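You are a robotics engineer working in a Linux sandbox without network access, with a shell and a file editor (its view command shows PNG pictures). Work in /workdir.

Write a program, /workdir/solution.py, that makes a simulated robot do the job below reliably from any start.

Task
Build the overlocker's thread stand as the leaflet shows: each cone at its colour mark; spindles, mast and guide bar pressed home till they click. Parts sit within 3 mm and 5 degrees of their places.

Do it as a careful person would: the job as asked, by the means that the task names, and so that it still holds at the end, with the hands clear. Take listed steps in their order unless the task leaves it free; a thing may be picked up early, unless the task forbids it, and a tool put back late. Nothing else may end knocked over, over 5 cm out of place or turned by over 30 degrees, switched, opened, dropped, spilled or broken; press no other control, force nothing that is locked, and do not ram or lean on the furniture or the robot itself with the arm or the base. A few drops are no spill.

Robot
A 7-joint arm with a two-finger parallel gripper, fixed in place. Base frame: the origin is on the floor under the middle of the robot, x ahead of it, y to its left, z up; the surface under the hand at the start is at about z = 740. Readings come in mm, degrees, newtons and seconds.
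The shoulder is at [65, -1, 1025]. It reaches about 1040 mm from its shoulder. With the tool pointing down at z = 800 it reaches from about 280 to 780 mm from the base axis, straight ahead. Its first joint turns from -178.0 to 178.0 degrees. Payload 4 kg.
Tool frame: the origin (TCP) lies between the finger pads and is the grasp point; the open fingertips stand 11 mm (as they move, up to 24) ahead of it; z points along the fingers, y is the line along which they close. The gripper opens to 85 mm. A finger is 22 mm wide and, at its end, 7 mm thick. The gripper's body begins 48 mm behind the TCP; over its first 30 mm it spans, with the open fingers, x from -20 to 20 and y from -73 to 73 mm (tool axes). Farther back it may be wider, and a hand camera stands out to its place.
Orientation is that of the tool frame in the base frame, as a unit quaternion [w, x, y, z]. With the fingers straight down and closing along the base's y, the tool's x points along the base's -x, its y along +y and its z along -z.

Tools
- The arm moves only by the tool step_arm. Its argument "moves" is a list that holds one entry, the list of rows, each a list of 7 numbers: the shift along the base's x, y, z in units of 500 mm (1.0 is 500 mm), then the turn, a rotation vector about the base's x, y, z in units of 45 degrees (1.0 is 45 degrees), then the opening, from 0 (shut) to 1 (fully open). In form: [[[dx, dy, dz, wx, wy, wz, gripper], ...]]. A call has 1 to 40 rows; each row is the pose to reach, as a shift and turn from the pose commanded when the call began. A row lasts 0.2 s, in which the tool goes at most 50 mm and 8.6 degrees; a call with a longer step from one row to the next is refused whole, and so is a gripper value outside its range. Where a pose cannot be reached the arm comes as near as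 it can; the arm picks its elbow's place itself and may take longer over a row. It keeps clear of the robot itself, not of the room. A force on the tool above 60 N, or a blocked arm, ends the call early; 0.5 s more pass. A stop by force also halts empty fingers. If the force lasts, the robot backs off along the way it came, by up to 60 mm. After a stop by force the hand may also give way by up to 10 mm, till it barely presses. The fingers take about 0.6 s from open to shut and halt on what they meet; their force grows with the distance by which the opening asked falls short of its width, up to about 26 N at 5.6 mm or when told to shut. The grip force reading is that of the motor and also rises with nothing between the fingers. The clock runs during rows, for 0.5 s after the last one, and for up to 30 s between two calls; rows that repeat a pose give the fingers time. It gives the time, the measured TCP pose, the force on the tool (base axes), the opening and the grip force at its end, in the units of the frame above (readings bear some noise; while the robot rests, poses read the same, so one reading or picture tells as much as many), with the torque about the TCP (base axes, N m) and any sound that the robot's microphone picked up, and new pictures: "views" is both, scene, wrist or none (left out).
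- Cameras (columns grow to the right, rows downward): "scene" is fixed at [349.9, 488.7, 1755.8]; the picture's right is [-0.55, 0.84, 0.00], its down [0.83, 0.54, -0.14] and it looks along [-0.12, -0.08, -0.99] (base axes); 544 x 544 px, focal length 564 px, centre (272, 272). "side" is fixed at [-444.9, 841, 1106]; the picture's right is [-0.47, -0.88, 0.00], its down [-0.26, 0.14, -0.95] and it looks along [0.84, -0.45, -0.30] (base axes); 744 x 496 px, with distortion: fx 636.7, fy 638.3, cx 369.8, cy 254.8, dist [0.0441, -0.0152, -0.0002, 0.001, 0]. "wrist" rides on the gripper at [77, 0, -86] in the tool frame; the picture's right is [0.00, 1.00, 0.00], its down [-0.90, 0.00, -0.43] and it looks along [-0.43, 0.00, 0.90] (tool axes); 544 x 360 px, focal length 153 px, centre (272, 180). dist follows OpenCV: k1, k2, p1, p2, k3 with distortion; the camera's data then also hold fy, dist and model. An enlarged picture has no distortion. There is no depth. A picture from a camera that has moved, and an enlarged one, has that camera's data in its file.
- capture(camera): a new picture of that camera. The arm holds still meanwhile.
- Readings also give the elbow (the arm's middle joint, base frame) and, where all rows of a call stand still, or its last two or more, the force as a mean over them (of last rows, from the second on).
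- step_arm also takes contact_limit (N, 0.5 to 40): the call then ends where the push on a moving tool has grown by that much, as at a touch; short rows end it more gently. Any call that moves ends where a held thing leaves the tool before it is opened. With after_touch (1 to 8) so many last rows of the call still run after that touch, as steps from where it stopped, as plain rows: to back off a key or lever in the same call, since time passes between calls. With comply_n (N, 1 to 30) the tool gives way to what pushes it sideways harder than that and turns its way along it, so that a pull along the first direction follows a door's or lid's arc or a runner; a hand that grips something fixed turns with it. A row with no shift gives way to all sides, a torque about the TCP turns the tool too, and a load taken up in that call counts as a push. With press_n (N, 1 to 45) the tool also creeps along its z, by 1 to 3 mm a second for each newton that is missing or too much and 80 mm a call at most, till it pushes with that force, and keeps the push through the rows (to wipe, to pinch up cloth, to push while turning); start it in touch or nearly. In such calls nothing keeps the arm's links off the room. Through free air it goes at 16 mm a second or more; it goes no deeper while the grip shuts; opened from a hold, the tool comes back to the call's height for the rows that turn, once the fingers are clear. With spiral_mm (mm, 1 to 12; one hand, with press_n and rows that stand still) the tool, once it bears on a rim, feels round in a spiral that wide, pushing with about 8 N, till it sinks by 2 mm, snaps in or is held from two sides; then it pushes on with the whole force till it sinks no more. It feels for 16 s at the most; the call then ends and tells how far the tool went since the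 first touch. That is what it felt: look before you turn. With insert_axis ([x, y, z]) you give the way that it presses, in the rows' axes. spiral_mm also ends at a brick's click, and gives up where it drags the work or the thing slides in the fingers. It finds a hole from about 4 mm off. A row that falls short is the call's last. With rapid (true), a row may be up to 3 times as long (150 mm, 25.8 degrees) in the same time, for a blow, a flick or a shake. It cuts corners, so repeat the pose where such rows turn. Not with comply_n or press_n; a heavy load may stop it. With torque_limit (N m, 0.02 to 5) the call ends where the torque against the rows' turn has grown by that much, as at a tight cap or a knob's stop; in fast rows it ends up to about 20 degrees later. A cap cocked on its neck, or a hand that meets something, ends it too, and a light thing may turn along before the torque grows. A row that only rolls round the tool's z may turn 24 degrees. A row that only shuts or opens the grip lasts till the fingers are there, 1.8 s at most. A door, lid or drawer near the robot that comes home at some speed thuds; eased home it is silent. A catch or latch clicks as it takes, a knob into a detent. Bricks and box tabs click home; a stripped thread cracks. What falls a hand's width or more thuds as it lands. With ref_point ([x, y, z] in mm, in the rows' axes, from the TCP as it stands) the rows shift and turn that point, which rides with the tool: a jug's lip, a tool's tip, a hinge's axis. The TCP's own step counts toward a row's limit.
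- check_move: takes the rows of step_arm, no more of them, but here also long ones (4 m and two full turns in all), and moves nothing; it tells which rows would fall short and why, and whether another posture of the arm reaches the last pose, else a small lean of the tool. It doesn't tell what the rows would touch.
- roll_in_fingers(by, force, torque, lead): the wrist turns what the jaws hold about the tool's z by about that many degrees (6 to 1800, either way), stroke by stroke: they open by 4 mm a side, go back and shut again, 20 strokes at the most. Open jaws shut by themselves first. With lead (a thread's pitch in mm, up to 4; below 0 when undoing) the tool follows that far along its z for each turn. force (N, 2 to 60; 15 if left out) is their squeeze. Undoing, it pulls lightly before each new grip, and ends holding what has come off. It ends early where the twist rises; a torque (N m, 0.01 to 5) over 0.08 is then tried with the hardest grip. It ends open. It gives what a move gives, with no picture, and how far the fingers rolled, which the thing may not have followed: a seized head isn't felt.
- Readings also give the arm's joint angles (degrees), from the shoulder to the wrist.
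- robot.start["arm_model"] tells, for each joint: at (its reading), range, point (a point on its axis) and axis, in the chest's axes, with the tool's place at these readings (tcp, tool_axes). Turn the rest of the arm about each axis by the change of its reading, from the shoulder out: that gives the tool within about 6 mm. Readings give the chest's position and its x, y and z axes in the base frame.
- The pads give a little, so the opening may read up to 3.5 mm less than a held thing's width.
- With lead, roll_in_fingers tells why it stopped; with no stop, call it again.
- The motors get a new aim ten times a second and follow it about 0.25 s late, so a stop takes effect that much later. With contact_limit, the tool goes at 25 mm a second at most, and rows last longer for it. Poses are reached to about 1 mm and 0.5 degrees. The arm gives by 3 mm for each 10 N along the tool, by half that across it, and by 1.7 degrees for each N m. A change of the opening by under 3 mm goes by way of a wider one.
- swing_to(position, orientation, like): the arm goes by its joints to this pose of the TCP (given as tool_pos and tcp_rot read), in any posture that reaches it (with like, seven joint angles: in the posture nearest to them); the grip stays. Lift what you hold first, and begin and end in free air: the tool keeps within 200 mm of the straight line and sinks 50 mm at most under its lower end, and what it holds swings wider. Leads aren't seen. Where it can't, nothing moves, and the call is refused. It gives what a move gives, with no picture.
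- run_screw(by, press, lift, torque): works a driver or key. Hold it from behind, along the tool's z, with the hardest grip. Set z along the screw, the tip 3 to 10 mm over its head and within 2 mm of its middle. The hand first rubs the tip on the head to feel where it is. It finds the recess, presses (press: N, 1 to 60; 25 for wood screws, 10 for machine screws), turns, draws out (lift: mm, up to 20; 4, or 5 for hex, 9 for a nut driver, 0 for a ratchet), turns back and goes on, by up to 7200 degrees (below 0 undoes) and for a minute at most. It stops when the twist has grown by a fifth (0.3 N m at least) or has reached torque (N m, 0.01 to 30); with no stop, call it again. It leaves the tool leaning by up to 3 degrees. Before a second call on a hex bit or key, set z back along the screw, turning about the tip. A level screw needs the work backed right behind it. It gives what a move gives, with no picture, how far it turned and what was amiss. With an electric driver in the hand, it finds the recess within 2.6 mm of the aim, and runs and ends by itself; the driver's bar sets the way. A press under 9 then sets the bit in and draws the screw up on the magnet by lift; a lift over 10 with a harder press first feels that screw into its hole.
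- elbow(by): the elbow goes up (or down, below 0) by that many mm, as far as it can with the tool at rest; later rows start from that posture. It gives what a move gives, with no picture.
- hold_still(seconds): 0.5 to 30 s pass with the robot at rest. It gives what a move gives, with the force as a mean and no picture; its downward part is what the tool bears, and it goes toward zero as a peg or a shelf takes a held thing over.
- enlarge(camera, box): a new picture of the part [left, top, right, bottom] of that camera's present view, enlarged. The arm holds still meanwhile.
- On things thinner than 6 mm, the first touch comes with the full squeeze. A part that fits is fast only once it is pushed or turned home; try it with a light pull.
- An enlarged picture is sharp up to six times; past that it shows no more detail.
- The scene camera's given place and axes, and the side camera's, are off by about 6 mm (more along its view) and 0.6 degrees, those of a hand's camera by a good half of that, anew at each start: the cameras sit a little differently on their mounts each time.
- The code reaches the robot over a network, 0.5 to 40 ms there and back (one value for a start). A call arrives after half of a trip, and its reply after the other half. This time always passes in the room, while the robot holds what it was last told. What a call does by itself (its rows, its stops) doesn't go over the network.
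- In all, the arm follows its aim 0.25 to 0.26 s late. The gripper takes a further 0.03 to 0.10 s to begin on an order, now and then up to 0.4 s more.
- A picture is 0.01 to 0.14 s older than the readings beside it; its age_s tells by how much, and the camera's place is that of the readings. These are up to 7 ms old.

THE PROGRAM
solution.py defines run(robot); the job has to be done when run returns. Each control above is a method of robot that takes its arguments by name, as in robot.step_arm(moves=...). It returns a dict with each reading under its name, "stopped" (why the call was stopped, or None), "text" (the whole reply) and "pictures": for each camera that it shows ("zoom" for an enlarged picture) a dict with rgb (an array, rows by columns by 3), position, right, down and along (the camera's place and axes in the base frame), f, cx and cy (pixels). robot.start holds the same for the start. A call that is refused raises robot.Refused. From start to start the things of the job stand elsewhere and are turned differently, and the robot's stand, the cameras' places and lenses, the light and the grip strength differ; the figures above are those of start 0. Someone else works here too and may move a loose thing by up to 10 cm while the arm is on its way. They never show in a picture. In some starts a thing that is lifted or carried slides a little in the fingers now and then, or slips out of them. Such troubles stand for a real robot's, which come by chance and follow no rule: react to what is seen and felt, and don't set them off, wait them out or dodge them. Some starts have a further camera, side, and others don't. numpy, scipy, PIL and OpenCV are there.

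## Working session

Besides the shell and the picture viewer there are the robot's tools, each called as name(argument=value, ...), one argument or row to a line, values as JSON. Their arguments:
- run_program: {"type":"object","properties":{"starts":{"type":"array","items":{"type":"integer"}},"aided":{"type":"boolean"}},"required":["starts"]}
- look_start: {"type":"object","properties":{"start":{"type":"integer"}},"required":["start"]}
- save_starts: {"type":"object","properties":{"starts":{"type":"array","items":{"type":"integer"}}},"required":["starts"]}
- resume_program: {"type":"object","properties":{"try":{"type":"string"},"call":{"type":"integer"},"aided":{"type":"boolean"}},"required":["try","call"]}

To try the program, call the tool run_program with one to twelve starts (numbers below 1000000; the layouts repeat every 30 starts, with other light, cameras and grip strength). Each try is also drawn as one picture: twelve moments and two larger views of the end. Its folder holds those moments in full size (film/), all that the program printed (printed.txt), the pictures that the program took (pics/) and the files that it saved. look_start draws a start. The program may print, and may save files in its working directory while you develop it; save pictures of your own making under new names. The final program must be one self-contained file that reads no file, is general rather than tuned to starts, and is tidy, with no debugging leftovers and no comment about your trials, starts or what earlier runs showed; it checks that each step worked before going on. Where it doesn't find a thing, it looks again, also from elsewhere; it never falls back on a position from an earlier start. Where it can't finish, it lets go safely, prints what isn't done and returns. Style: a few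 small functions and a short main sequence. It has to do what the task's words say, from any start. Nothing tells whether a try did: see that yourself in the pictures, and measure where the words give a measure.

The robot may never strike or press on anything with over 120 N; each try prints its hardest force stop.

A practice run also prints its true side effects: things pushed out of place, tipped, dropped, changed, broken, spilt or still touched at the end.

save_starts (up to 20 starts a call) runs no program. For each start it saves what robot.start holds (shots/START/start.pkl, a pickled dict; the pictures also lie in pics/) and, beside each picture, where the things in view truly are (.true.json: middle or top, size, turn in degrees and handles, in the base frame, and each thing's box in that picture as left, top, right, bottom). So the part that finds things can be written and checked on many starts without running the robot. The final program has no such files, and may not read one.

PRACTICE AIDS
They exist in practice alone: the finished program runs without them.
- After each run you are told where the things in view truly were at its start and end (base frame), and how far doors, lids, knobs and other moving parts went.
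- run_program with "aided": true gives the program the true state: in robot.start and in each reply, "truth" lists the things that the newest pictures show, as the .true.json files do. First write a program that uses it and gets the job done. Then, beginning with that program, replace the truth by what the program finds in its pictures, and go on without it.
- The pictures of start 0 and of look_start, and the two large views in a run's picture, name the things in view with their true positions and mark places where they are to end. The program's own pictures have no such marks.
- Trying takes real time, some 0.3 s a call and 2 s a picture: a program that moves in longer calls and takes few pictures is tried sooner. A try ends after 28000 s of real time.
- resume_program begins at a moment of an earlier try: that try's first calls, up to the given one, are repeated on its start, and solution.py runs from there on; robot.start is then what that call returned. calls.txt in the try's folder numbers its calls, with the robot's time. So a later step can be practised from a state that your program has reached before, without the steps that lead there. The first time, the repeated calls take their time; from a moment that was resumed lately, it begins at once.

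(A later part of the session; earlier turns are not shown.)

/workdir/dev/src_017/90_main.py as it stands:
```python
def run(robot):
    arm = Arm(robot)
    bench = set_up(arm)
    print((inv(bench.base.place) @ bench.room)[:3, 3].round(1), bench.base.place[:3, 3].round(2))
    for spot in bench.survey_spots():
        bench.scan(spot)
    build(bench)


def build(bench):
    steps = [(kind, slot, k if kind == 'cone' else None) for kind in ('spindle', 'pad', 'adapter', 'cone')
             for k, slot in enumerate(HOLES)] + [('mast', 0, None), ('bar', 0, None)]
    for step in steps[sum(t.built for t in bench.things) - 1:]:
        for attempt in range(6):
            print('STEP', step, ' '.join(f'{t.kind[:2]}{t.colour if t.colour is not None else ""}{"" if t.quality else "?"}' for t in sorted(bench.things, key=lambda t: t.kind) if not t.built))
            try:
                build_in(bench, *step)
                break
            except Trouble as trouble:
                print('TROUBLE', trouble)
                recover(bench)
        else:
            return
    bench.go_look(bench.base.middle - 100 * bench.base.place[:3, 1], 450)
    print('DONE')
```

```bash
cd /workdir; cat src/50_arm.py; sed -n 1,260p src/60_bench.py
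```

```text
# ---------------------------------------------------------------- the arm

class Arm:
    """The robot's controls in terms of poses."""

    def __init__(self, robot):
        self.robot, self.opening, self.correction = robot, 85, np.eye(4)
        self.clicked = self.cramped = False
        self.note(robot.start)
        self.wrist_data = robot.start['pictures']['wrist']
        self.mount = inv(self.tool) @ camera_pose(self.wrist_data)
        model = robot.start['arm_model']
        shoulder, elbow, wrist = np.array(model['point'])[[1, 3, 5]]
        self.shoulder = np.add(robot.start['chest position'], [*model['point'][0][:2], shoulder[2]])
        self.links = norm(elbow - shoulder), norm(wrist - elbow), norm(model['tcp'] - wrist)

    def note(self, reply, aim=None):
        """Takes in a reply's readings and the pose now commanded, if known; tells whether the move ended early."""
        self.reply, self.width, self.force = reply, reply['grip_width'], np.array(reply['wrist_force'])
        self.tool = pose(reply['tool_pos'])
        self.tool[:3, :3] = Rotation.from_quat(np.roll(reply['tcp_rot'], -1)).as_matrix()
        fell_short = 'out of reach' in reply['text']
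        self.aim = self.tool if aim is None or reply['stopped'] or fell_short else aim
        self.cramped |= fell_short
        self.clicked |= any(word in str(reply.get('heard')) for word in ('snap', 'click'))
        if self.opening == 0 and self.width < 4:
            self.opening = 5
            raise Trouble('the fingers are empty')
        return bool(reply['stopped']) or fell_short

    def call(self, control, **arguments):
        try:
            return getattr(self.robot, control)(**arguments)
        except self.robot.Refused as refusal:
            raise Trouble(f'{control} was refused: {refusal}') from refusal

    def outward(self, point):
        return bearing(point - self.shoulder)

    def twist(self, T):
        """How far the camera's side of the hand is turned from straight outward."""
        return wrap(bearing(T[:3, 1]) + 90 - self.outward(T[:3, 3]))

    def reaches(self, T, bend=15):
        """Whether the arm gets to T with its elbow up and its wrist bent down by at least that much."""
        upper, fore, hand = self.links
        way = T[:3, 3] - hand * T[:3, 2] - self.shoulder
        length, out = norm(way), unit(way * (1, 1, 0))
        if not (280 < length < upper + fore - 10 and way @ out > 150):
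            return False
        drop = np.arccos((fore ** 2 + length ** 2 - upper ** 2) / (2 * fore * length)) - np.arcsin(way[2] / length)
        along = T[:3, 2] @ (out * np.cos(drop) - Z * np.sin(drop))
        under = T[:3, 2] @ (-out * np.sin(drop) - Z * np.cos(drop))
        return under > np.sin(np.radians(bend)) and along > np.cos(np.radians(110)) and abs(self.twist(T)) < 166

    def within_reach(self, T):
        """That pose, with the hand tilted otherwise if the arm's joints call for it."""
        poses = (T @ pose(turn=by * Y) for by in sorted(range(-60, 61, 10), key=abs))
        return next((tilted for tilted in poses if self.reaches(tilted, -90)), T)

    def follow(self, waypoints, step=40, **options):
        """Moves straight from pose to pose; tells whether it was stopped."""
        path, last = [], self.aim
        for T in waypoints:
            shift, turn = T[:3, 3] - last[:3, 3], rotvec(T @ inv(last))
            count = int(max(norm(shift) / step, norm(turn) / 7)) + 1
            for k in range(1, count + 1):
                path.append(pose(turn=turn * k / count) @ last)
                path[-1][:3, 3] = last[:3, 3] + shift * k / count
            last = T
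        while path:
            count = next((k for k, T in enumerate(path[:39]) if norm(rotvec(T @ inv(self.aim))) > 150), 39)
            chunk, path = path[:count], path[count:]
            rows = [[*(T[:3, 3] - self.aim[:3, 3]) / 500, *rotvec(T @ inv(self.aim)) / 45, self.opening / 85]
                    for T in chunk + chunk[-1:]]
            if self.note(self.call('step_arm', moves=[np.array(rows).tolist()], views='none', **options), chunk[-1]):
                return True
        return False

    def settle(self, T):
        """Goes the short way to T, and takes out what is then left between it and the measured pose."""
        for _ in range(3):
            if self.follow([T @ inv(self.tool) @ self.aim]) or self.is_at(T, 0.4):
                return

    def is_at(self, T, within):
        return norm(T[:3, 3] - self.tool[:3, 3]) < within and norm(rotvec(T @ inv(self.tool))) < 0.7 * within

    def grip(self, opening):
        self.opening = float(np.clip(opening, 0, 85))
        self.follow([self.aim])

    def swing(self, T):
        """Goes to T in an upright posture."""
        like = [self.outward(T[:3, 3]), 15, 0, 100, 0, 50, 0]
        turn = np.roll(Rotation.from_matrix(T[:3, :3]).as_quat(), 1)
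        self.note(self.call('swing_to', position=T[:3, 3].tolist(), orientation=turn.tolist(), like=like))
        self.cramped = False

    def look(self, points):
        """An enlarged picture of these points from the hand camera."""
        data = self.wrist_data
        size = np.array(data['rgb'].shape[1::-1])
        local = apply(inv(self.tool @ self.mount @ self.correction), points)
        pixels = local[:, :2] / np.maximum(local[:, 2:], 20) * data['f'] + (data['cx'], data['cy'])
        pixels = np.clip(pixels, 0, size)
        half = size / 2 * np.clip(np.max(np.ptp(pixels, axis=0) / size), 1 / 6, 0.9)
        middle = np.clip((pixels.min(0) + pixels.max(0)) / 2, half, size - half)
        reply = self.call('enlarge', camera='wrist', box=[int(v) for v in (*(middle - half), *(middle + half))])
        hand = [(self.tool, *box) for box in hand_boxes(self.width - 2.5)[:-3]]
        return Picture(reply['pictures']['zoom'], self.correction, hand)


# ---------------------------------------------------------------- what is where

# How each kind is laid out: (the lean of its axis, the level of its clearest edges, the turns to try).
LAID_OUT = {
    'base': (0, BASE_TOP, np.arange(0, 360, 2)),
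    'block': (0, 22, np.arange(0, 90, 5)),
    'pad': (0, 8, [0]),
    'adapter': (0, 34, [0]),
    'cone': (0, 108, [0]),
    'mast': (90, 10, np.arange(0, 180, 1.5)),
    'bar': (0, 10, np.arange(0, 180, 1.5)),
}
# The leans in which a part may come to rest after a fall, the steadiest first.
LEANS = {'spindle': (90,), 'pad': (0, 30, 75), 'adapter': (0, 106, 180), 'cone': (0, 94), 'mast': (90, 70), 'bar': (0,)}
# Where a kind's colour is read, and the range of (brightness, red over green, blue over green) it lies in.
TINTS = {
    'base': (line((-150, 20, 24), (150, 20, 24)), (-9, -9, -9), (9, 9, 9)),
    'block': (circle(12, 22), (-1.2, 0.1, -0.7), (0.5, 0.5, -0.1)),
    'spindle': (circle(2, 74), (-1.2, -0.12, -0.12), (1, 0.12, 0.2)),
    'pad': (circle(17, 8), (-1.7, -0.12, -0.06), (-0.4, 0.12, 0.2)),
    'adapter': (circle(9, 34), (-1.5, -1.2, -0.9), (0.3, -0.2, -0.12)),
    'cone': (circle(9.5, 108), (-0.7, -0.12, -0.17), (1, 0.15, 0.12)),
    'mast': (line((0, 5, 0), (0, 5, 250)), (-1.6, -0.2, -0.25), (1, 0.2, 0.25)),
    'bar': (line((-110, 0, 10), (110, 0, 10)), (-0.5, -0.12, -0.17), (1, 0.15, 0.12)),
}
WALL_BEHIND_LEAFLET, LEAFLET_LEAN = 108, 12.8
STEEP = 30, 35, 25, 40, 20, 15, 45
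VIEW = 190, 160     # half the size of the table's patch that one scan covers


@dataclass(eq=False)
class Thing:
    kind: str
    place: np.ndarray
    quality: float = 1
    colour: int = None
    built: bool = False
    astray: bool = False    # found again after a mishap; it may rest on other things

    @property
    def shape(self):
        return SHAPES[self.kind]

    @property
    def count(self):
        """How many like it there are."""
        return 4 if self.kind in ('spindle', 'pad', 'adapter') else 1

    @property
    def middle(self):
        return apply(self.place, self.shape.size[2] / 2 * Z)

    @property
    def top(self):
        return apply(self.place, self.shape.corners())[:, 2].max()

    @property
    def screen(self):
        """A box that hides what lies behind this thing."""
        return self.place, *self.shape.corners()[[0, -1]] * ((0.75, 0.75, 1) if self.shape.round else 1)

    def gap(self, points):
        """How far points are from the column under this thing's top; height counts threefold."""
        size = self.shape.size
        if self.shape.round and lean(self.place) < 20:
            radius = size[0] / 2
            if self.kind == 'cone':
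                radius = np.interp(points[:, 2] - self.place[2, 3], (10, 99, 101), (26.3, 19.5, 12.3))
            beside = norm((points - self.middle)[:, :2], axis=1) - radius
        else:
            level = abs(self.place[2, :3]) < 0.7
            beside = (abs((points - self.middle) @ self.place[:3, :3]) - size / 2)[:, level].max(1)
        return np.maximum(beside, 3 * (points[:, 2] - self.top))


class Bench:
    """What stands on the table, and the ways to look at it and to move over it."""

    def __init__(self, arm):
        self.arm, self.things, self.white, self.marks = arm, [], None, None
        self.base = self.room = self.held = self.hold = self.grasp = None
        self.failed = []    # tool poses of grasps that did not work out

    def of(self, kind, built=False):
        return [thing for thing in self.things if thing.kind == kind and thing.built == built]

    def changed(self, gone, come=()):
        """The bench as it would be with some things gone and others come."""
        bench = copy.copy(self)
        bench.things = [t for t in self.things if t not in gone] + list(come)
        return bench

    def window(self, spot):
        """The level pose on the table under a spot."""
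        return pose((*spot[:2], self.room[2, 3]), rotvec(self.room))

    def tint(self, picture, points):
        """(brightness, red over green, blue over green) as logarithms, against the base's colour."""
        r, g, b = np.log((picture.colour(points) + 1) / self.white)
        return np.array([(r + g + b) / 3, r - g, b - g])

    def room_gap(self, points):
        """How far points are from the table, the leaflet and the wall."""
        x, y, z = apply(inv(self.room), points).T
        leaflet = np.max([z * np.tan(np.radians(LEAFLET_LEAN)) - y, abs(x) - 215, z - 300], axis=0)
        return np.min([3 * z, leaflet, WALL_BEHIND_LEAFLET - y], axis=0)

    def clearance(self, points, skip=None):
        near = [t for t in self.things if t is not skip and t is not self.held
                and norm((t.middle - points[0])[:2]) < 250 + max(t.shape.size[:2]) / 2]
        return min([self.room_gap(points).min()] + [thing.gap(points).min() for thing in near])

    # ---- moving

    def safe_height(self, *tools):
        """The TCP's height at which the hand and its load pass over everything."""
        hang = [27]
        if self.held:
            hang += [T[2, 3] - apply(T @ self.hold, self.held.shape.corners())[:, 2].min() for T in tools]
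        return max([self.room[2, 3] + 108] + [t.top for t in self.things if t is not self.held]) + max(hang) + 30

    def travel(self, goal):
        """Up, over by a lane well in front of the leaflet, and down to the goal."""
        arm, start = self.arm, self.arm.aim
        height = self.safe_height(start, goal)
        up, over = (raised(T, max(0, height - T[2, 3])) for T in (start, goal))
        way = [up, over]
        if norm(over[:3, 3] - up[:3, 3]) > 100 or norm(rotvec(goal @ inv(start))) > 30:
            lane = [pose(-self.room[:3, 1] * max(0, apply(inv(self.room), T[:3, 3])[1] + 110)) @ T for T in way]
            ends = np.array([(*T[:3, 3], arm.twist(T), hand_tilt(T)) for T in lane])
            way[1:1] = [hand_pose(place, arm.outward(place) + twist, tilt)
                        for *place, twist, tilt in np.linspace(*ends, 7)]
        way = [arm.within_reach(T) for T in way] + [goal]
        way = [T for before, T in zip([start] + way, way) if abs(T - before).max() > 1e-3]
        if arm.follow(way) or not arm.is_at(goal, 6):
            raise Trouble('the arm was stopped on its way')

    def straighten_arm(self):
        """If the arm is cramped, its elbow has wandered or its wrist flipped, swings it upright, high in front."""
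        joints = self.arm.reply['joint angles']
        if self.arm.cramped or abs(joints[2]) > 30 or abs(joints[4]) > 90:
            print('  STRAIGHTEN', joints)  #dbg
            place = apply(self.room, (-100, -230, 0))
            T = hand_pose(place, self.arm.outward(place), 5)
            T = raised(T, self.safe_height(T, self.arm.aim) + 50 - place[2])
            with contextlib.suppress(Trouble):
                self.travel(T)
            self.arm.swing(T)

    def go_look(self, point, distance, turn=0, tilts=(15, 20, 10, 25, 5, 30, 35, 40)):
        """Brings the hand camera to that distance from a point, with a free view of it."""
        hand = box_points(hand_boxes(self.arm.opening), 20)
        self.straighten_arm()
        for extra, side, tilt in itertools.product((0, 40, 80, 120), (0, 30, -30, 60, -60), tilts):
            T = hand_pose((0, 0, 0), bearing(self.room[:3, 1]) + turn + side, tilt)
            T[:3, 3] = point - apply(T, self.arm.mount[:3, 3] + unit(np.array([-0.15, 0, 1])) * (distance + extra))
            if (self.arm.reaches(T) and self.arm.reaches(raised(T, max(0, self.safe_height(T) - T[2, 3])))
                    and self.clearance(apply(T, hand)) > 25):
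                return self.travel(T)
        raise Trouble('no view of that spot is within reach')

    # ---- looking

    def has_its_colour(self, picture, thing):
        """Whether a thing looks like its kind in colour; notes a cone's thread colour."""
        spot, low, high = TINTS[thing.kind]
        thread = circle(16, 99)
        if thing.shape.round and lean(thing.place) > 45:
            width, _, length = thing.shape.size
            spot = thread = np.vstack([line((x, 0, 0.2 * length), (x, 0, 0.8 * length))
                                       for x in (-width / 5, width / 5)])
        if thing.kind == 'cone':
            gaps = norm(self.marks - self.tint(picture, apply(thing.place, thread[:, 0])), axis=1)
            thing.colour = int(np.argmin(gaps))
            if spot is thread:
                return gaps.min() < 0.7
        tint = self.tint(picture, apply(thing.place, spot[:, 0]))
        return np.all((low < tint) & (tint < high))

    def see_again(self, picture, thing):
        """Measures a known thing anew; it becomes doubtful if it isn't there."""
        place, quality, shown = fit_resting([picture], thing.shape, thing.place)
        seen = quality > (0.42 if thing.astray else 0.55) and shown > 0.35
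        thing.place, thing.quality = (place, quality + 0.05) if seen else (thing.place, 0)
        return seen

    def notice(self, picture, spot, half, kinds):
        """Brings what is known of these kinds round a spot up to date, as far as they rest as they were laid out."""
        window = self.window(spot)
        kept = [t for t in self.things if t.built]
        loose = [t for t in self.things if not t.built]
        for thing in loose:
            if (thing.kind in kinds and (abs(apply(inv(window), thing.middle)[:2]) < half).all()
                    and picture.shows(apply(thing.place, thing.shape.corners())).all()):
                self.see_again(picture, thing)
        for kind in kinds:
            for place, quality, shown in matches(picture, kind, window, half, 6):
                thing = Thing(kind, place, quality)
                if quality > 0.62 and shown > 0.8 and self.has_its_colour(picture, thing):
                    loose.append(thing)
        for thing in sorted(loose, key=lambda t: (not t.quality, not t.astray, t.kind == 'pad', t.kind == 'mast',
                                                  -t.quality)):
            if thing.astray and thing.quality or self.is_possible(thing, kept):
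                kept.append(thing)
        self.things = kept

    def is_possible(self, thing, others):
        """Whether a thing could be where it seems to be, beside the others."""
        core = apply(thing.place, thing.shape.corners() * (0.6, 0.6, 1))
        core = np.vstack([core, thing.middle]) * (1, 1, 0) + (self.room[2, 3] + 1) * Z
        rivals = [t for t in others if {t.kind, thing.kind} != {'spindle', 'block'}]
        alike = sum((t.kind, t.colour) == (thing.kind, thing.colour) for t in others)
        most = 8 if thing.quality and thing.count > 1 else thing.count
        return alike < most and self.room_gap(core).min() > 0 and all(t.gap(core).min() > 0 for t in rivals)

    def count_spindles(self, picture, block):
        """Notes in which of the block's holes a spindle stands."""
        holes = [Thing('spindle', block.place @ pose((x, y, 4))) for x in (-24, 24) for y in (-24, 24)]
        if block.quality and picture.shows(np.array([apply(t.place, 74 * Z) for t in holes])).all():
            self.things = [t for t in self.things if t.kind != 'spindle' or t.built or t.astray]
            self.things += [t for t in holes if self.has_its_colour(picture, t)]

    def scan(self, spot, turn=0, but=None):
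        """Looks at the table round a spot, for all kinds but one."""
        spot = self.window(spot)[:3, 3]
        self.go_look(spot, 360, turn)
        picture = self.arm.look(spot + circle(160, 0)[:, 0])
        self.notice(picture, spot, VIEW, [kind for kind in LAID_OUT if kind not in ('base', but)])
        for block in self.of('block'):
            self.count_spindles(picture, block)
        return picture

    def survey_spots(self):
        return self.on_table([(-270, -30), (-270, -220), (0, -230), (270, -220), (270, -30)])

    def on_table(self, spots):
        """Points on the table, given sideways from the base's middle and backward from the leaflet's foot."""
        across = apply(inv(self.room), self.base.middle)[0]
        return apply(self.room, [(across + x, y, 0) for x, y in spots])

    def free_spots(self, thing, angle):
        """Poses with that lean on the bare table in front of the base, the farthest from all things first."""
        reach = 320 - max(thing.shape.size) / 2
        spots, options = self.on_table(itertools.product(np.linspace(-reach, reach, 29), range(-280, -159, 20))), []
        others = [t for t in self.things if t is not thing]
        for turn in (0,) if angle < 45 else (90, -90) if thing.kind == 'mast' else (180, 90, -90, 0):
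            rest = pose(turn=rotvec(self.room) + turn * Z) @ thing.shape.rest(angle)
            rest = pose(-apply(rest, thing.shape.size[2] / 2 * Z) * (1, 1, 0)) @ rest
            points = (spots[:, None] + apply(rest, thing.shape.edges[::2, 0]) * (1, 1, 0)).reshape(-1, 3)
            gaps = np.array([t.gap(points).reshape(len(spots), -1).min(1) for t in others])
            merit = (gaps.T - [(t.top - self.room[2, 3]) / 4 for t in others]).min(1).clip(None, 55)
            merit[gaps.min(0) < 8] = -np.inf
            for _ in range(4):
                best = np.argmax(merit)
                options.append((merit[best], pose(spots[best]) @ rest))
                merit[norm(spots - spots[best], axis=1) < 80] = -np.inf
        return [place for merit, place in sorted(options, key=lambda option: -option[0]) if merit > -np.inf]

    # ---- searching
```

```bash
cd /workdir; sed -n 260,520p src/60_bench.py
```

```text
    def seats(self, kind):
        return [self.seat(kind, slot) for slot in ((0,) if kind in ('mast', 'bar') else HOLES)]

    def socket(self, thing):
        """The seat that a part is in or on its way down to, if any."""
        how = HANDLING[thing.kind]
        for seat in self.seats(thing.kind):
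            off = inv(seat) @ thing.place
            if norm(off[:2, 3]) < 4 and -5 < off[2, 3] < how.entry - how.seat and lean(off) < 12:
                return seat
        return None

    def is_borne(self, thing, within):
        """Whether a part rests on something, rather than in the air or inside another thing."""
        others = [t for t in self.things if t.quality and not (t.kind == 'spindle' and t.built)]
        lowered, lifted = (min(gap(apply(raised(thing.place, by), thing.shape.skin())).min()
                               for gap in [self.room_gap] + [t.gap for t in others]) for by in (-within, within))
        return lowered < 0 and lifted > -within or self.socket(thing) is not None

    def hide_known(self, picture):
        """Takes the leaflet and all known things out of what a picture shows."""
        picture.screens.append((self.room @ pose(turn=-LEAFLET_LEAN * X), (-216, -14, -10), (216, 110, 300)))
        for thing in self.things:
            if thing.quality:
                picture.screens.append(thing.screen)
                picture.overlook(thing.shape, thing.place)

    def is_new_one(self, thing, wanted, pictures, earlier):
        """Whether a match could be the wanted part, and is neither a known one nor a stretch of some long edge."""
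        known = earlier + [t for t in self.things if t.kind == wanted.kind and t.quality]
        onward = (thing.place @ pose(side * 0.8 * thing.shape.size[2] * Z) for side in (-1, 1))
        return (all(norm(thing.middle - t.middle) > 20 for t in known)
                and any(self.has_its_colour(p, thing) for p in pictures) and thing.colour == wanted.colour
                and self.is_borne(thing, 6)
                and all(fit_free(pictures, thing.shape, place, 1, 1)[1] < 0.7 * thing.quality for place in onward))

    def candidates(self, pictures, wanted, guesses, spots, half):
        """What could be the wanted part, near the guessed poses or in any pose round the spots; the likeliest first."""
        shape, guesses, earlier = wanted.shape, list(guesses), []
        for picture in pictures:
            self.hide_known(picture)
        for spot, floor, angle in itertools.product(spots, (0, 11, 23), LEANS[wanted.kind]):
            window, rest = raised(self.window(spot), floor), shape.rest(angle)
            turns = np.arange(0, 360, 300 / max(shape.size)) if angle % 180 or not shape.round else [0]
            level = apply(rest, shape.size[2] / 2 * Z)[2]
            guesses += [guess for p in pictures for guess in propose(p, shape, rest, level, window, half, turns, 2)]
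        for place, quality in sorted((fit_free(pictures, shape, guess) for guess in guesses), key=lambda f: -f[1]):
            thing = Thing(wanted.kind, place, quality, astray=True)
            if quality > 0.4 and self.is_new_one(thing, wanted, pictures, earlier):
                earlier.append(thing)
                yield thing

    def suspects(self, picture, spot, wanted):
        """The few things round a spot that are new in a scan and are like the wanted part."""
        kind = wanted.kind
        laid_out = matches(picture, kind, self.window(spot), VIEW, 6) if kind in LAID_OUT else []
        guesses = self.seats(kind) + [place for place, *_ in laid_out]
        tiles = [spot + self.room[:3, :2] @ shift for shift in itertools.product((-110, 0, 110), repeat=2)]
        found = list(itertools.islice(self.candidates([picture], wanted, guesses, tiles, (55, 55)), 3))
        print('  suspects', [(apply(inv(self.base.place), t.middle).round(), round(lean(t.place)), float(round(t.quality, 2))) for t in found])  #dbg
        return found

    def examine(self, suspect):
        """Looks closely at a suspect from three sides; returns what may be the wanted part there."""
        pictures, point, size = [], suspect.middle, max(suspect.shape.size)
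        for turn, tilts in ((-45, STEEP), (0, (-5, 0, 5, 10, 20, 45)), (45, STEEP)):
            with contextlib.suppress(Trouble):
                self.go_look(point, max(180, size), turn, tilts)
                pictures.append(self.arm.look(point + circle(size / 2 + 25, 0)[:, 0]))
        return self.measure(pictures, suspect) if len(pictures) > 1 else []

    def measure(self, pictures, suspect):
        found = self.candidates(pictures, suspect, [suspect.place], [suspect.middle], (35, 35))
        found = list(itertools.islice(found, 2))
        for thing in found:
            thing.place, thing.quality = polish(pictures, thing.shape, thing.place)
            print('  examine', apply(inv(self.base.place), thing.middle), round(lean(thing.place), 1), round(bearing((inv(self.base.place) @ thing.place)[:3, 2])), round(thing.quality, 2), self.is_borne(thing, 3))  #dbg
            if self.socket(thing) is None:
                self.put_on_floor(pictures, thing)
        return [thing for thing in found if self.is_borne(thing, 3)]

    def put_on_floor(self, pictures, thing):
        """Prefers a plain rest on the table or on a level top to a freely measured pose that is much the same."""
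        shape, skin = thing.shape, apply(thing.place, thing.shape.skin())
        angle = min(LEANS[thing.kind], key=lambda angle: abs(angle - lean(thing.place)))
        turn = bearing(thing.place[:3, 2]) - 90 if angle % 180 else bearing(thing.place[:3, 0])
        place = pose(turn=turn * Z) @ shape.rest(angle)
        floors = [self.room[2, 3]] + [t.top for t in self.things if t.quality and t.gap(skin).min() < 9]
        place[:2, 3] += (thing.middle - apply(place, shape.size[2] / 2 * Z))[:2]
        place[2, 3] += min(floors, key=lambda floor: abs(floor - skin[:, 2].min()))
        place, quality, shown = max((fit_resting(pictures, shape, place @ pose(side * X), 3) for side in (-1, 0, 1)),
                                    key=lambda f: f[1])
        quality *= min(1, shown + 0.2)
        spun = place @ pose(turn=bearing((inv(place) @ thing.place)[:3, 0]) * Z)
        misfit = abs(skin - apply(spun, shape.skin()))[:, 2].max()
        print('   resting', round(quality, 2), round(shown, 2), apply(inv(self.base.place), Thing(thing.kind, place).middle), round(misfit, 1))  #dbg
        if misfit < 6.5 or quality > thing.quality - 0.05:
            thing.place, thing.quality = place, (quality + thing.quality) / 2

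    def find(self, wanted):
        """The loose parts like the wanted one; searches till all of them, or at last any, are accounted for."""
        def alike():
            return [t for t in self.things if (t.kind, t.colour) == (wanted.kind, wanted.colour)]

        def loose():
            return [t for t in alike() if t.quality and not t.built]

        def missing():
            return sum(t.quality > 0 for t in alike()) < wanted.count

        def accept(least):
            best = max(seen, key=lambda t: t.quality, default=None)
            if best and best.quality > least and missing():
                self.things.append(best)
                seen[:] = [t for t in seen if norm(t.middle - best.middle) > 20]

        last, examined, seen = [t.middle for t in alike() if not t.quality][-1:], [], []
        spots = [*last, *self.survey_spots(), self.base.middle]
        spots.sort(key=lambda spot: sum(norm(spot - point) for point in last))
        for turn in (0, 50, -50):
            for spot in itertools.takewhile(lambda _: missing(), spots):
                picture = self.scan(spot, turn, but=wanted.kind)
                for suspect in self.suspects(picture, spot, wanted) if missing() else []:
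                    if missing() and all(norm(suspect.middle - point) > 15 for point in examined):
                        examined.append(suspect.middle)
                        seen += self.examine(suspect)
                        accept(0.62)
            accept(0.52)
            examined.clear()
            if loose():
                self.things = [t for t in self.things if t.quality or t not in alike()]
                return loose()
        raise Trouble(f'no loose {wanted.kind} is to be seen')

    # ---- the base

    def seat(self, kind, slot):
        """The pose of a part that is home."""
        return self.base.place @ pose((slot, 0, HANDLING[kind].seat))

    def check_base(self, slot=0, share=1.1):
        """Measures the base anew, from that share of its length round a slot; tells whether it is still there."""
        shape = SHAPES['base']
        picture = self.arm.look(apply(self.base.place, shape.corners() * (share, 1.1, 1) + slot * 0.6 * X))
        parts = [(t.place, t.shape) for t in self.things if t.built and t is not self.base]
        if self.held:
            parts.append((self.arm.tool @ self.hold, self.held.shape))
        picture.screens += [(place, *shape.corners()[[0, -1]]) for place, shape in parts]
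        place, quality, shown = fit_resting([picture], shape, self.base.place, 3)
        print('  base', apply(inv(self.base.place) @ place, slot * X)[:2] - (slot, 0), round(quality, 2), round(shown, 2))  #dbg
        if quality > 0.6:
            self.move_base(place)
        return quality > 0.6 or shown < 0.05

    def find_base(self):
        """Makes sure of the base's place, and searches round it if it has been moved."""
        if not self.check_base():
            picture = self.arm.look(apply(self.base.place, rectangle(520, 280, BASE_TOP)[:, 0]))
            last, (place, quality) = self.base.place, best_base(picture, self.base.place, (130, 130))
            self.move_base(place if quality else last)
            if not self.check_base():
                self.move_base(last)
                raise Trouble('the base is not to be seen')

    def move_base(self, place):
        for thing in self.things:
            if thing.built and thing is not self.base:
                thing.place = place @ inv(self.base.place) @ thing.place
        self.base.place = place


def matches(picture, kind, window, half, count, reach=4):
    """(pose, quality, share shown) of the best matches in a window for a kind as it is laid out."""
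    shape, (angle, level, turns) = SHAPES[kind], LAID_OUT[kind]
    guesses = propose(picture, shape, shape.rest(angle), level, window, half, turns, count)
    return [fit_resting([picture], shape, guess, reach) for guess in guesses]


def best_base(picture, window, half):
    """The best match for the base in a window, and its quality."""
    fits = [(place, quality * shown) for place, quality, shown in matches(picture, 'base', window, half, 3, 6)]
    return max(fits, key=lambda f: f[1], default=(None, 0))


def spot_base(arm):
    """The base's rough pose, from the scene camera; the arm moves aside if it is in the way."""
    for side in (0, -35, 70, -105):
        if side:
            out = arm.outward(arm.tool[:3, 3]) + side
            arm.swing(hand_pose(apply(pose(arm.shoulder + 60 * Z, out * Z), 380 * X), out, 10))
        picture = Picture(arm.call('capture', camera='scene')['pictures']['scene'])
        eye, along = picture.camera[:3, 3], picture.camera[:3, 2]
        window = pose(eye + along * (TABLE - eye[2]) / along[2])
        place, quality = best_base(picture, window, (400, 400))
        if quality > 0.55:
            return place
    raise Trouble('the base is not to be seen')


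def find_leaflet(picture, base):
    """The level pose at the middle of the leaflet's foot: paper just inside its outline, none outside."""
    leaning, shape = pose(2 * Z, -LEAFLET_LEAN * X), SHAPES['leaflet']
    rim = np.vstack([line((-210, 0, 0), (210, 0, 0))[:, 0], *(line((x, 0, 0), (x, 0, 90), spacing=3)[:, 0]
                                                              for x in (-213.5, 213.5))])
    inward = np.where(rim[:, 2:] > 0, -np.sign(rim[:, :1]) * X, Z)
    shifts = np.array(list(itertools.product(range(-240, 241, 3), range(42, 130, 2), [0])))
    red, green, blue = np.moveaxis(picture.rgb + 1, 2, 0)
    white = picture.colour(apply(base, TINTS['base'][0][:, 0]))
    paper = np.clip(np.minimum(green / white[1], blue / white[2]), 0.3, 0.85).astype(np.float32)
    scores = {}
    for turn in range(-8, 9, 2):
        room = base @ pose(turn=turn * Z)
        inner, outer = (picture.read(paper, picture.project(apply(room, apply(leaning, rim + side * inward)
                                                                  + shifts[:, None]))) for side in (3, -4))
        contrast = (inner - outer).mean(1)
        scores[contrast.max()] = room @ pose(shifts[contrast.argmax()])
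    print('  leaflet', max(scores))  #dbg
    if max(scores) < 0.1:
        raise Trouble('the leaflet is not to be seen')
    return fit_resting([picture], shape, scores[max(scores)] @ leaning, 3)[0] @ inv(leaning)


def set_up(arm):
    """Finds base and leaflet, calibrates the hand camera on the base, and reads the colour marks."""
    bench, shape = Bench(arm), SHAPES['base']
    base = spot_base(arm)
    bench.room = base @ pose(45 * Y)
    arm.swing(hand_pose(apply(base, (0, -200, 280)), bearing(base[:3, 1]), 20))
    arm.grip(85)
    bench.go_look(apply(base, (0, 0, 0)), 380)
    overview = arm.look(apply(base, [(-260, -90, 0), (260, -90, 0), (-330, 130, 150), (330, 130, 150)]))
    base, quality = best_base(overview, base, (120, 120))
    if quality < 0.35:
        raise Trouble('the hand camera does not find the base')
    pictures = [overview]
    for turn, tilts, distance in ((0, (5, 10, 15, 20), 260), (65, (25,), 240), (-65, (25,), 240), (0, (30, 25), 220)):
        bench.go_look(apply(base, BASE_TOP * Z), distance, turn, tilts)
        pictures.append(arm.look(apply(base, shape.corners() * 1.1)))
    x, quality, _ = fit(pictures, shape, lambda x, p: (p.given @ pose(x[:3], x[3:6]), base @ pose(x[6:9], x[9] * Z)),
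                        (4, 4, 8, 0.5, 0.5, 0.5, 10, 10, 1, 2), 10)
    if quality < 0.7:
        raise Trouble('the hand camera could not be calibrated')
    arm.correction, base = pose(x[:3], x[3:6]), base @ pose(x[6:9], x[9] * Z)
    overview.camera = overview.given @ arm.correction
    bench.base = Thing('base', base, built=True)
    bench.things.append(bench.base)
    bench.white = overview.colour(apply(base, TINTS['base'][0][:, 0]))
    bench.marks = np.array([bench.tint(overview, apply(base, circle(3, BASE_TOP, x=x, y=MARK_Y)[:, 0])) for x in HOLES])
    bench.room = find_leaflet(overview, base)
    return bench
```

```bash
cd /workdir; cat src/70_steps.py src/90_main.py
```

```text
# ---------------------------------------------------------------- picking and placing

@dataclass
class Handling:
    grips: tuple        # (the fingertips' height over the part's foot, its width there), the best first
    depth: float        # how far up the finger pads the grip's middle lies
    entry: float        # the foot's height over the table where it first meets what takes it
    seat: float         # the foot's height when the part is home
    clicks: bool = False


SPINDLE_TOP, MAST_TOP = 86, 262
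HANDLING = {
    'spindle': Handling(((38, 10), (48, 10), (22, 10), (2, 10)), 15, BASE_TOP, 12, clicks=True),
    'pad': Handling(((1.5, 54),), 6.5, SPINDLE_TOP, BASE_TOP),
    'adapter': Handling(((2, 38),), 11, SPINDLE_TOP, BASE_TOP + 8),
    'cone': Handling(((58, 44), (68, 43), (78, 41), (35, 48)), 8, SPINDLE_TOP, BASE_TOP + 8),
    'mast': Handling(((170, 14), (120, 14), (70, 14), (225, 14), (20, 14)), 5, BASE_TOP, 12, clicks=True),
    'bar': Handling(((11.3, 32),), 7, MAST_TOP, MAST_TOP - 10, clicks=True),
}
# A squat part that is let go with a slight lean rights itself.
SET_DOWN_LEANS = {**LEANS, 'pad': (0, 35), 'adapter': (0, 30, 40, 106), 'mast': (90,)}
PRESS = 11
NUDGES = ((0, 0), (0, 0), (0, 1.3), (0, -1.3), (1.3, 0), (-1.3, 0), (0, 2.6), (0, -2.6))


@dataclass
class Grasp:
    thing: Thing
    at: np.ndarray      # the tool's pose in the frame of the part as it was seen
    hold: np.ndarray    # the part's pose in the tool frame, turned as it is to be built in
    width: float
    play: float         # by how much the open fingers are wider than the part
    dislike: float

    @property
    def tool(self):
        return self.thing.place @ self.at


def grasp_pose(point, low, depth, width, heading, tilt):
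    """The tool's pose with the fingertips' lowest corner at height low and the pads centred on a point's vertical."""
    t = np.radians(abs(tilt)) + 1e-6
    inset = (min(depth / np.tan(t), 22 / np.cos(t) - depth * np.tan(t)) - depth * np.tan(t)) / 2
    side = 1 if tilt >= 0 else -1
    T = hand_pose((*point[:2], low), heading, tilt) @ pose((11 * side, 0, -fingertip(width)))
    return pose(-side * inset * np.cross(Z, T[:3, 1])) @ T


def standing_grips(thing, height, width, outward):
    """(tool pose, width, dislike) for taking a part that stands about upright."""
    frame = tipped(thing.place[:3, 3], bearing(thing.place[:3, 2]), lean(thing.place))
    frame = frame @ pose(turn=-bearing(frame[:3, 0]) * Z)
    headings = outward + np.arange(-165, 166, 15) if thing.shape.round else bearing(thing.place[:3, 1]) + np.r_[0, 180]
    for heading, tilt in itertools.product(headings, range(-30, 51, 5)):
        T = frame @ grasp_pose((0, 0), height, HANDLING[thing.kind].depth, width, heading, tilt)
        yield T, width, 0.15 * abs(tilt - 15) + 0.03 * abs(wrap(heading - outward))


def lying_grips(thing, height, width, _):
    """(tool pose, width, dislike) for taking a part that lies, with the fingers slanted along its axis."""
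    point = apply(thing.place, (height + HANDLING[thing.kind].depth) * Z)
    for heading, tilt in itertools.product(bearing(thing.place[:3, 2]) + np.r_[0, 180], (-30, -20, 0, 15, 30)):
        across = abs(hand_pose(point, heading, tilt)[:3, 1] @ thing.place[:3, :3])
        width = width if thing.shape.round else thing.shape.size[np.argmax(across)]
        sink = min(10, thing.shape.size[:2].min() / 2 - 1.5)
        yield grasp_pose(point, point[2] - sink, sink + 1.5, width, heading, tilt), width, 0.15 * abs(tilt + 30)


def lengthwise_grips(thing):
    """(tool pose, width, dislike) for taking a short part by its two ends, where it lies close along something."""
    (width, _, length), axis = thing.shape.size, thing.place[:3, 2]
    frame = pose(thing.middle, (lean(thing.place) - 90) * unit(np.cross(Z, axis)))
    for side, tilt, inset in itertools.product((-90, 90), (-25, -10, 10, 25), (0.1, 0.35)):
        T = frame @ hand_pose(-min(7, width / 2 - 1.5) * Z, bearing(axis) + side, tilt)
        yield T @ pose((np.sign(tilt) * (11 - inset * width), 0, -fingertip(length))), length, 14 - 10 * inset


def grasps(bench, thing):
    """The ways to take a thing."""
    grips, outward = standing_grips if lean(thing.place) < 45 else lying_grips, bench.arm.outward(thing.middle)
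    ways = [(T, width, dislike + 3 * rank) for rank, grip in enumerate(HANDLING[thing.kind].grips)
            for T, width, dislike in grips(thing, *grip, outward)]
    if thing.kind in ('spindle', 'adapter') and 85 < lean(thing.place) < 110:
        ways += lengthwise_grips(thing)
    for T, width, dislike in ways:
        at = inv(thing.place) @ T
        spin = bearing(at[:3, 1]) if thing.shape.round else 180 * (at[0, 1] < 0)
        dislike += sum(15 for bad in bench.failed if norm((T - bad)[:3, 3]) < 20 and abs(T[:3, 1] @ bad[:3, 1]) > 0.8)
        for play in (min(14, 85 - width), 7):
            yield Grasp(thing, at, inv(at) @ pose(turn=spin * Z), width, play, dislike + 14 - play)


def overhead(bench, T, hold):
    """About where the tool will be when it carries a part over everything, above T."""
    hang = max(27, -(T[:3, :3] @ hold[:3, 3])[2])
    return raised(T, max(40, bench.safe_height() - 27 + hang - T[2, 3]))


def best_placing(bench, thing, hold, width, target):
    """(merit, the hand's clearance, the part's turn) for the best way to bring a held part to a target pose."""
    hand, options = box_points(hand_boxes(width + 7)), []
    for turn in np.arange(-165, 181, 15) if thing.shape.round else (0, 180):
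        T = target @ pose(turn=turn * Z) @ inv(hold)
        bend = 15 if lean(T) > 125 else -60
        if (-35 < hand_tilt(T) < 75 and abs(T[2, 1]) < 0.3
                and bench.arm.reaches(T, bend) and bench.arm.reaches(overhead(bench, T, hold), bend)):
            room = bench.clearance(apply(T, hand), thing)
            options.append((min(room, 10) - 0.02 * abs(turn), room, turn))
    return max(options, default=(-99, -99, 0))


def grasp_room(bench, grasp):
    return bench.clearance(apply(grasp.tool, box_points(hand_boxes(grasp.width + grasp.play))), grasp.thing)


def plan(bench, things, target, least=3):
    """The grasp that leaves most room, both where the part is and where it goes; None if there is too little."""
    best, merit, placings = None, -np.inf, {}
    for grasp in sorted((g for thing in things for g in grasps(bench, thing)), key=lambda g: g.dislike):
        if 20 - grasp.dislike <= merit:
            break
        T = grasp.tool
        if bench.arm.reaches(T) and bench.arm.reaches(overhead(bench, T, grasp.hold)):
            key = tuple(grasp.hold.round(1).flat)
            if key not in placings:
                placings[key] = best_placing(bench, grasp.thing, grasp.hold, grasp.width, target)
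            room = grasp_room(bench, grasp) if placings[key][1] > least else least
            if room > least and min(room, 10) + placings[key][0] - grasp.dislike > merit:
                best, merit = grasp, min(room, 10) + placings[key][0] - grasp.dislike
    return best


def first(plans):
    return next(filter(None, plans), None)


def plan_move(bench, thing, will_do):
    """A grasp and a free spot that will do for setting a part down elsewhere."""
    for angle in SET_DOWN_LEANS[thing.kind]:
        for spot in bench.free_spots(thing, angle) if angle < lean(thing.place) + 30 else []:
            grasp = will_do(spot) and plan(bench, [thing], spot)
            if grasp:
                return grasp, spot
    return None


def plan_own_move(bench, thing, target):
    """A grasp and a free spot that leave a part more upright, or such that it can go on to its target."""
    return plan_move(bench, thing, lambda spot: lean(spot) < lean(thing.place) - 30
                     or plan(bench.changed([thing]), [Thing(thing.kind, spot)], target))


def plan_room(bench, thing, target):
    """The move that frees a part which is hemmed in or lies awkwardly: its own, or that of another in its way."""
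    def in_the_way(other):
        return (other.top - bench.room[2, 3] + 40) / (other.gap(thing.middle[None] * (1, 1, 0))[0].clip(0) + 25)

    def frees(gone, come=()):
        then = bench.changed(gone, come)
        return plan(then, [thing], target) or plan_own_move(then, thing, target)

    def move_out(other, group):
        return plan_move(bench, other, lambda spot: frees(group, [Thing(other.kind, spot)]))

    others = [t for t in bench.things if t is not thing and t.quality and not t.built
              and t.kind not in ('block', 'spindle')]
    others = sorted(others, key=in_the_way, reverse=True)[:4]
    groups = (group for count in (1, 2, 3, 4) for group in itertools.combinations(others, count) if frees(group))
    return plan_own_move(bench, thing, target) or first(move_out(t, group) for group in groups for t in group)


def look_round(bench, grasp):
    """From well above a part, looks whether it is still there and still free."""
    thing = grasp.thing
    picture = bench.arm.look(thing.middle * (1, 1, 0) + circle(190, bench.room[2, 3])[:, 0])
    bench.notice(picture, thing.middle, (140, 140), ('pad', 'adapter', 'cone'))
    if thing not in bench.things:
        raise Trouble(f'the {thing.kind} is no longer where it was')
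    if grasp_room(bench, grasp) < -1:
        raise Trouble(f'something is in the way beside the {thing.kind}')


def aim_at(bench, thing):
    """From just above a part, measures its place, or that of the block in which it stands."""
    guide = bench.of('block')[0] if thing.kind == 'spindle' and not thing.astray else thing
    along, before = [t for t in bench.of('spindle') if guide is not thing and not t.astray], guide.place
    picture = bench.arm.look(apply(guide.place, guide.shape.corners() + 15 * np.sign(guide.shape.corners() - Z)))
    seen = bench.see_again(picture, guide)
    print('  aim', thing.kind, round(guide.quality, 2), (guide.place - before)[:3, 3])  #dbg
    for spindle in along:
        spindle.place, spindle.quality = guide.place @ inv(before) @ spindle.place, guide.quality
    if not seen:
        raise Trouble(f'the {thing.kind} is no longer where it was')


def pick(bench, grasp):
    """Takes up a part; one that has fallen into its hole is pressed home there instead."""
    arm, thing = bench.arm, grasp.thing
    over = thing.top - grasp.tool[2, 3] + 32
    bench.straighten_arm()
    arm.opening = grasp.width + grasp.play
    print('  pick', thing.kind, apply(inv(bench.base.place), thing.middle), 'tilt', round(hand_tilt(grasp.tool)), 'twist', round(arm.twist(grasp.tool)), 'w', grasp.width, grasp.play, 'room', round(grasp_room(bench, grasp)))  #dbg
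    bench.travel(raised(grasp.tool, max(over + 25, bench.safe_height() - grasp.tool[2, 3])))
    look_round(bench, grasp)
    bench.travel(raised(grasp.tool, over + 25))
    aim_at(bench, thing)
    arm.settle(raised(grasp.tool, over))
    thing.quality = 0
    if arm.follow([raised(arm.aim, grasp.tool[2, 3] - arm.tool[2, 3])], contact_limit=5):
        bench.failed.append(grasp.tool)
        raise Trouble(f'the fingers met something beside the {thing.kind}')
    arm.settle(grasp.tool)
    arm.grip(0)
    print('  gripped', arm.width, arm.force, arm.reply['grasp_force'], arm.reply['joint angles'])  #dbg
    bench.grasp = grasp
    check_grip(bench)
    bench.held, bench.hold = thing, inv(arm.tool) @ grasp.tool @ grasp.hold
    bench.things.remove(thing)
    socket = bench.socket(thing) if HANDLING[thing.kind].clicks else None
    if socket is not None and seat(bench, arm.tool) == 'home':
        thing.place, thing.built = socket, True
        let_go(bench)
    else:
        arm.follow([raised(arm.aim, 25)], step=8)
        check_grip(bench)


def check_grip(bench):
    if not -5.5 < bench.arm.width - bench.grasp.width < 3.5:
        raise Trouble(f'the {bench.grasp.thing.kind} is not firmly in the fingers')


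def measure_hold(bench):
    """Looks how the part sits in the fingers; if it isn't as it was, tries the ways it can have slid."""
    arm, shape = bench.arm, bench.held.shape
    check_grip(bench)
    picture = arm.look(apply(arm.tool @ bench.hold, shape.corners() + 8 * np.sign(shape.corners() - Z)))

    def refit(hold):
        x, quality, shown = fit([picture], shape, lambda x, p: (p.camera, arm.tool @ pose(x[:3], x[3:]) @ hold),
                                (2, 1, 2, 0.5, 1.5, 0.5), 3)
        hold = pose(x[:3], x[3:]) @ hold
        slide = arm.tool[:3, :3] @ (hold @ inv(bench.hold))[:3, 3]
        doubt = norm(slide * (60 / bench.grasp.width, 60 / bench.grasp.width, 1)) + norm(rotvec(hold @ inv(bench.hold)))
        return quality * min(1, shown / 0.4) - 0.004 * doubt, hold

    quality, hold = refit(bench.hold)
    first = quality  #dbg
    if quality < 0.76:
        down = -arm.tool[2, :3]
        slides = itertools.product(np.arange(-5, 31, 2.5), (-4, 0, 4), (-10, -4, 0, 4, 10))
        quality, hold = max((refit(pose(fall * down + side * np.cross(Y, down) + 15 * Z, pitch * Y) @ pose(-15 * Z)
                                   @ bench.hold) for fall, side, pitch in slides), key=lambda attempt: attempt[0])
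    E = hold @ inv(bench.hold)  #dbg
    print('  hold', E[:3, 3], rotvec(E), round(first, 2), round(quality, 2), arm.width, 'SLID' * bool(norm(E[:3, 3]) > 3))  #dbg
    if quality < 0.5:
        raise Trouble(f'it is not clear how the {bench.held.kind} sits in the fingers')
    bench.hold = hold


def foot_height(bench):
    return (bench.arm.tool @ bench.hold)[2, 3] - bench.room[2, 3]


def lower(bench):
    """Lowers the held part till it meets something, slowly at the way in and at the seat."""
    arm, how, now = bench.arm, HANDLING[bench.held.kind], foot_height(bench)
    heights = np.r_[how.entry + 3:how.entry - 6:-1.3, how.entry - 6:how.seat + 3:-5, how.seat + 3:how.seat - 8:-1.3]
    arm.follow([raised(arm.aim, height - now) for height in heights if height < now], contact_limit=4)
    print('  down', (inv(bench.base.place) @ arm.tool @ bench.hold)[:3, 3], arm.force)  #dbg
    check_grip(bench)


def press(bench, goal):
    """Presses the held part down till it clicks or sinks, keeping the yielding arm over the goal, and eases off."""
    arm, start, eased = bench.arm, foot_height(bench), bench.arm.aim
    for _ in range(16):
        if arm.clicked or foot_height(bench) < start - 4:
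            break
        if norm(arm.force) > PRESS:
            arm.follow([eased] * 3, step=3)
            break
        arm.follow([pose(0.6 * (goal - arm.tool)[:3, 3] * (1, 1, 0) - 1.4 * Z) @ arm.aim])
    print('  press', _, (inv(bench.base.place) @ arm.tool @ bench.hold)[:3, 3], arm.force)  #dbg
    check_grip(bench)


def seat(bench, goal):
    """Lowers and presses the held part, and lifts it out again unless it went home: 'home', 'loose' or 'missed'."""
    arm, how = bench.arm, HANDLING[bench.held.kind]

    def is_deep():
        return foot_height(bench) < how.seat + 2.5

    def is_home():
        return arm.clicked if how.clicks else is_deep()

    arm.clicked = False
    for _ in range(3):
        lower(bench)
        met = foot_height(bench)
        if not is_home():
            press(bench, goal)
        if is_home():
            return 'home'
        if foot_height(bench) > met - 4:
            break
    deep = is_deep()
    held_fast = arm.follow([raised(arm.aim, how.entry + 10 - foot_height(bench))], step=3, contact_limit=6)
    if how.entry == BASE_TOP and 1.5 < abs(met - how.entry) < 5:
        sight = (bench.hold - arm.mount)[:3, 3]
        bench.hold = pose(sight * (how.entry - met) / (arm.tool[2, :3] @ sight)) @ bench.hold
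    return 'home' if held_fast and (deep or arm.clicked) else 'loose' if deep else 'missed'


def insert(bench, slot):
    """Brings the held part to its place and puts it in, feeling for the way."""
    arm, thing, grasp = bench.arm, bench.held, bench.grasp
    how, outcomes = HANDLING[thing.kind], []

    def placing():
        _, room, turn = best_placing(bench, thing, bench.hold, grasp.width, bench.seat(thing.kind, slot))
        if room < -1:
            raise Trouble(f'the hand has no room to put the {thing.kind} in')
        return turn

    def at(height, x=0, y=0):
        return bench.base.place @ pose((slot + x, y, height), turn * Z) @ inv(bench.hold)

    plain = {'spindle': (np.sign(slot) * 87 - slot, 0), 'mast': (0, -20)}.get(thing.kind, (0, 0))
    turn = placing()
    bench.travel(overhead(bench, at(how.entry, 0, -100), bench.hold))
    bench.find_base()
    bench.travel(at(how.entry + 30, *plain))
    print('  joints', arm.reply['joint angles'], 'turn', turn)  #dbg
    for nudge in NUDGES:
        measure_hold(bench)
        placing()
        arm.follow([at(how.entry + 30), at(how.entry + 10)])
        if not bench.check_base(slot, 0.6):
            raise Trouble('the base is no longer where it was')
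        arm.settle(at(how.entry + 4, *nudge))
        outcomes.append(seat(bench, at(how.seat, *nudge)))
        if 'home' in outcomes:
            thing.place = bench.seat(thing.kind, slot)
            return
        arm.follow([at(how.entry + 30), at(how.entry + 30, *plain)])
        if outcomes.count('loose') == 2 and lean(thing.place) > 45:
            bench.hold, grasp.hold = (hold @ thing.shape.end_for_end() for hold in (bench.hold, grasp.hold))
            raise Trouble(f'this end of the {thing.kind} does not click')
    raise Trouble(f'the {thing.kind} does not go in')


def set_down(bench, place):
    """Lowers the held part to a pose on the table till it touches, and lets go."""
    arm, thing = bench.arm, bench.held
    bench.travel(raised(place, 45) @ inv(bench.hold))
    arm.follow([raised(arm.aim, -60)], step=4, contact_limit=4)
    print('  set down', thing.kind, thing.shape.bottom(arm.tool @ bench.hold) - bench.room[2, 3])  #dbg
    thing.place = place
    let_go(bench)


def let_go(bench):
    """Opens the fingers a little and lifts them clear of the part."""
    arm, thing = bench.arm, bench.held
    arm.follow([arm.tool])
    if lean(thing.place) > 45 and thing.shape.round:
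        arm.grip(arm.width + 3.5)
        arm.call('hold_still', seconds=2)    # it comes to rest between the fingers instead of rolling off
    arm.grip(arm.width + 8)
    bench.things.append(thing)
    bench.held, thing.quality = None, 1
    arm.follow([raised(arm.aim, max(30, thing.top + 45 - arm.tool[2, 3]))], step=15)


def sits_at(thing, place):
    off = inv(place) @ thing.place
    return norm(off[:2, 3]) < 3 and abs(off[2, 3]) < 5 and lean(off) < 5


def is_seen_in_place(bench, thing):
    picture = bench.arm.look(apply(thing.place, thing.shape.corners() * 1.15))
    place, quality = fit_free([picture], thing.shape, thing.place, 1.5, 3)
    print('  seat', (inv(thing.place) @ place)[:3, 3], round(lean(place), 1), round(quality, 2))  #dbg
    return quality > 0.55 and sits_at(thing, place)


def fetch(bench, wanted):
    """Takes up a part so that it can go to its place; first makes room for that if need be."""
    for _ in range(4):
        things = bench.find(wanted)
        grasp = plan(bench, [t for t in things if t.astray], wanted.place) or plan(bench, things, wanted.place)
        move = None if grasp else first(plan_room(bench, thing, wanted.place) for thing in things)
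        if not move:
            break
        aside, spot = move
        print('  ASIDE', aside.thing.kind, aside.thing.colour, apply(inv(bench.base.place), spot[:3, 3]), round(lean(spot)), round(bearing((inv(bench.base.place) @ spot)[:3, 2])))  #dbg
        pick(bench, aside)
        if aside.thing.built:
            return aside.thing
        set_down(bench, spot @ pose(turn=best_placing(bench, aside.thing, bench.hold, aside.width, spot)[2] * Z))
        if aside.thing in things:
            aside.thing.quality = 0
    grasp = grasp or plan(bench, things, wanted.place, least=0)
    if not grasp:
        raise Trouble(f'the hand has no room to take the {wanted.kind}')
    pick(bench, grasp)
    return grasp.thing


def build_in(bench, kind, slot, colour):
    """One step of the leaflet: a part goes to its place, and is heard or seen to be there."""
    print('STEP', (kind, slot, colour), ' '.join(f'{t.kind[:2]}{t.colour if t.colour is not None else ""}{"" if t.quality else "?"}' for t in sorted(bench.things, key=lambda t: t.kind) if not t.built))  #dbg
    wanted, clicks = Thing(kind, bench.seat(kind, slot), colour=colour), HANDLING[kind].clicks
    while not any(sits_at(t, bench.seat(kind, slot)) for t in bench.of(kind, built=True)):
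        thing = next((t for t in bench.find(wanted) if not clicks and sits_at(t, wanted.place)), None)
        if not thing:
            thing = fetch(bench, wanted)
            if thing.built:
                continue
            insert(bench, slot)
            let_go(bench)
            if not clicks and not is_seen_in_place(bench, thing):
                thing.quality = 0
                raise Trouble(f'the {kind} is not seen in its place')
        thing.place, thing.built = bench.seat(kind, slot), True


def recover(bench):
    """Gets the hand empty and clear after a mishap: what it still holds goes back to where it was."""
    arm, thing = bench.arm, bench.held
    print('  recover', arm.width, apply(inv(bench.base.place), arm.tool[:3, 3]), arm.reply['stopped'])  #dbg
    if thing and arm.opening == 0:
        bench.failed.append(bench.grasp.tool)
        if arm.cramped:
            bench.straighten_arm()
        set_down(bench, bench.grasp.tool @ bench.grasp.hold)
    elif thing:
        thing.place, thing.astray, bench.held = pose((*arm.tool[:2, 3], bench.room[2, 3])), True, None
        bench.things.append(thing)
    elif arm.opening == 0:
        arm.grip(arm.width + 8)
    arm.follow([raised(arm.aim, max(0, bench.safe_height() - arm.aim[2, 3]))], step=15)
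    arm.grip(85)


# ---------------------------------------------------------------- the job

STEPS = [(kind, slot, mark if kind == 'cone' else None) for kind in ('spindle', 'pad', 'adapter', 'cone')
         for mark, slot in enumerate(HOLES)] + [('mast', 0, None), ('bar', 0, None)]


def persist(action, tries, remedy=None):
    """Does something; after a mishap, applies the remedy and tries again."""
    for attempt in range(tries):
        try:
            if attempt and remedy:
                remedy()
            return action()
        except Trouble as trouble:
            print('TROUBLE', trouble)  #dbg
            if attempt == tries - 1:
                raise


def survey(bench):
    for spot in bench.survey_spots():
        bench.scan(spot)


def inspect(bench):
    """From well clear of the stand, looks whether the cones, the mast and the bar are still in place."""
    doubted = [t for t in bench.things if t.built and t.kind in ('cone', 'mast', 'bar')]
    for turn in (0, 40, -40):
        if doubted:
            bench.go_look(bench.base.middle + 120 * Z, 330, turn, (45, 40, 50, 35))
            doubted = [t for t in doubted if not is_seen_in_place(bench, t)]
    if doubted:
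        raise Trouble('not seen in place: ' + ', '.join(t.kind for t in doubted))


def run(robot):
    arm, bench, left = Arm(robot), None, list(STEPS)
    try:
        bench = persist(lambda: set_up(arm), 3)
        persist(lambda: survey(bench), 3, lambda: recover(bench))
        left = prepare(bench, left)  #dbg
        while left:
            persist(lambda: build_in(bench, *left[0]), 8, lambda: recover(bench))
            left.pop(0)
        persist(lambda: inspect(bench), 2, lambda: recover(bench))
        print('The thread stand is built.')
    except Trouble as trouble:
        print(f'Stopped: {trouble}. Not done:', ', '.join(kind for kind, *_ in left) or 'the last check')
        if bench:
            with contextlib.suppress(Trouble):
                persist(lambda: recover(bench), 3)


def prepare(bench, left): return left  #dbg
```

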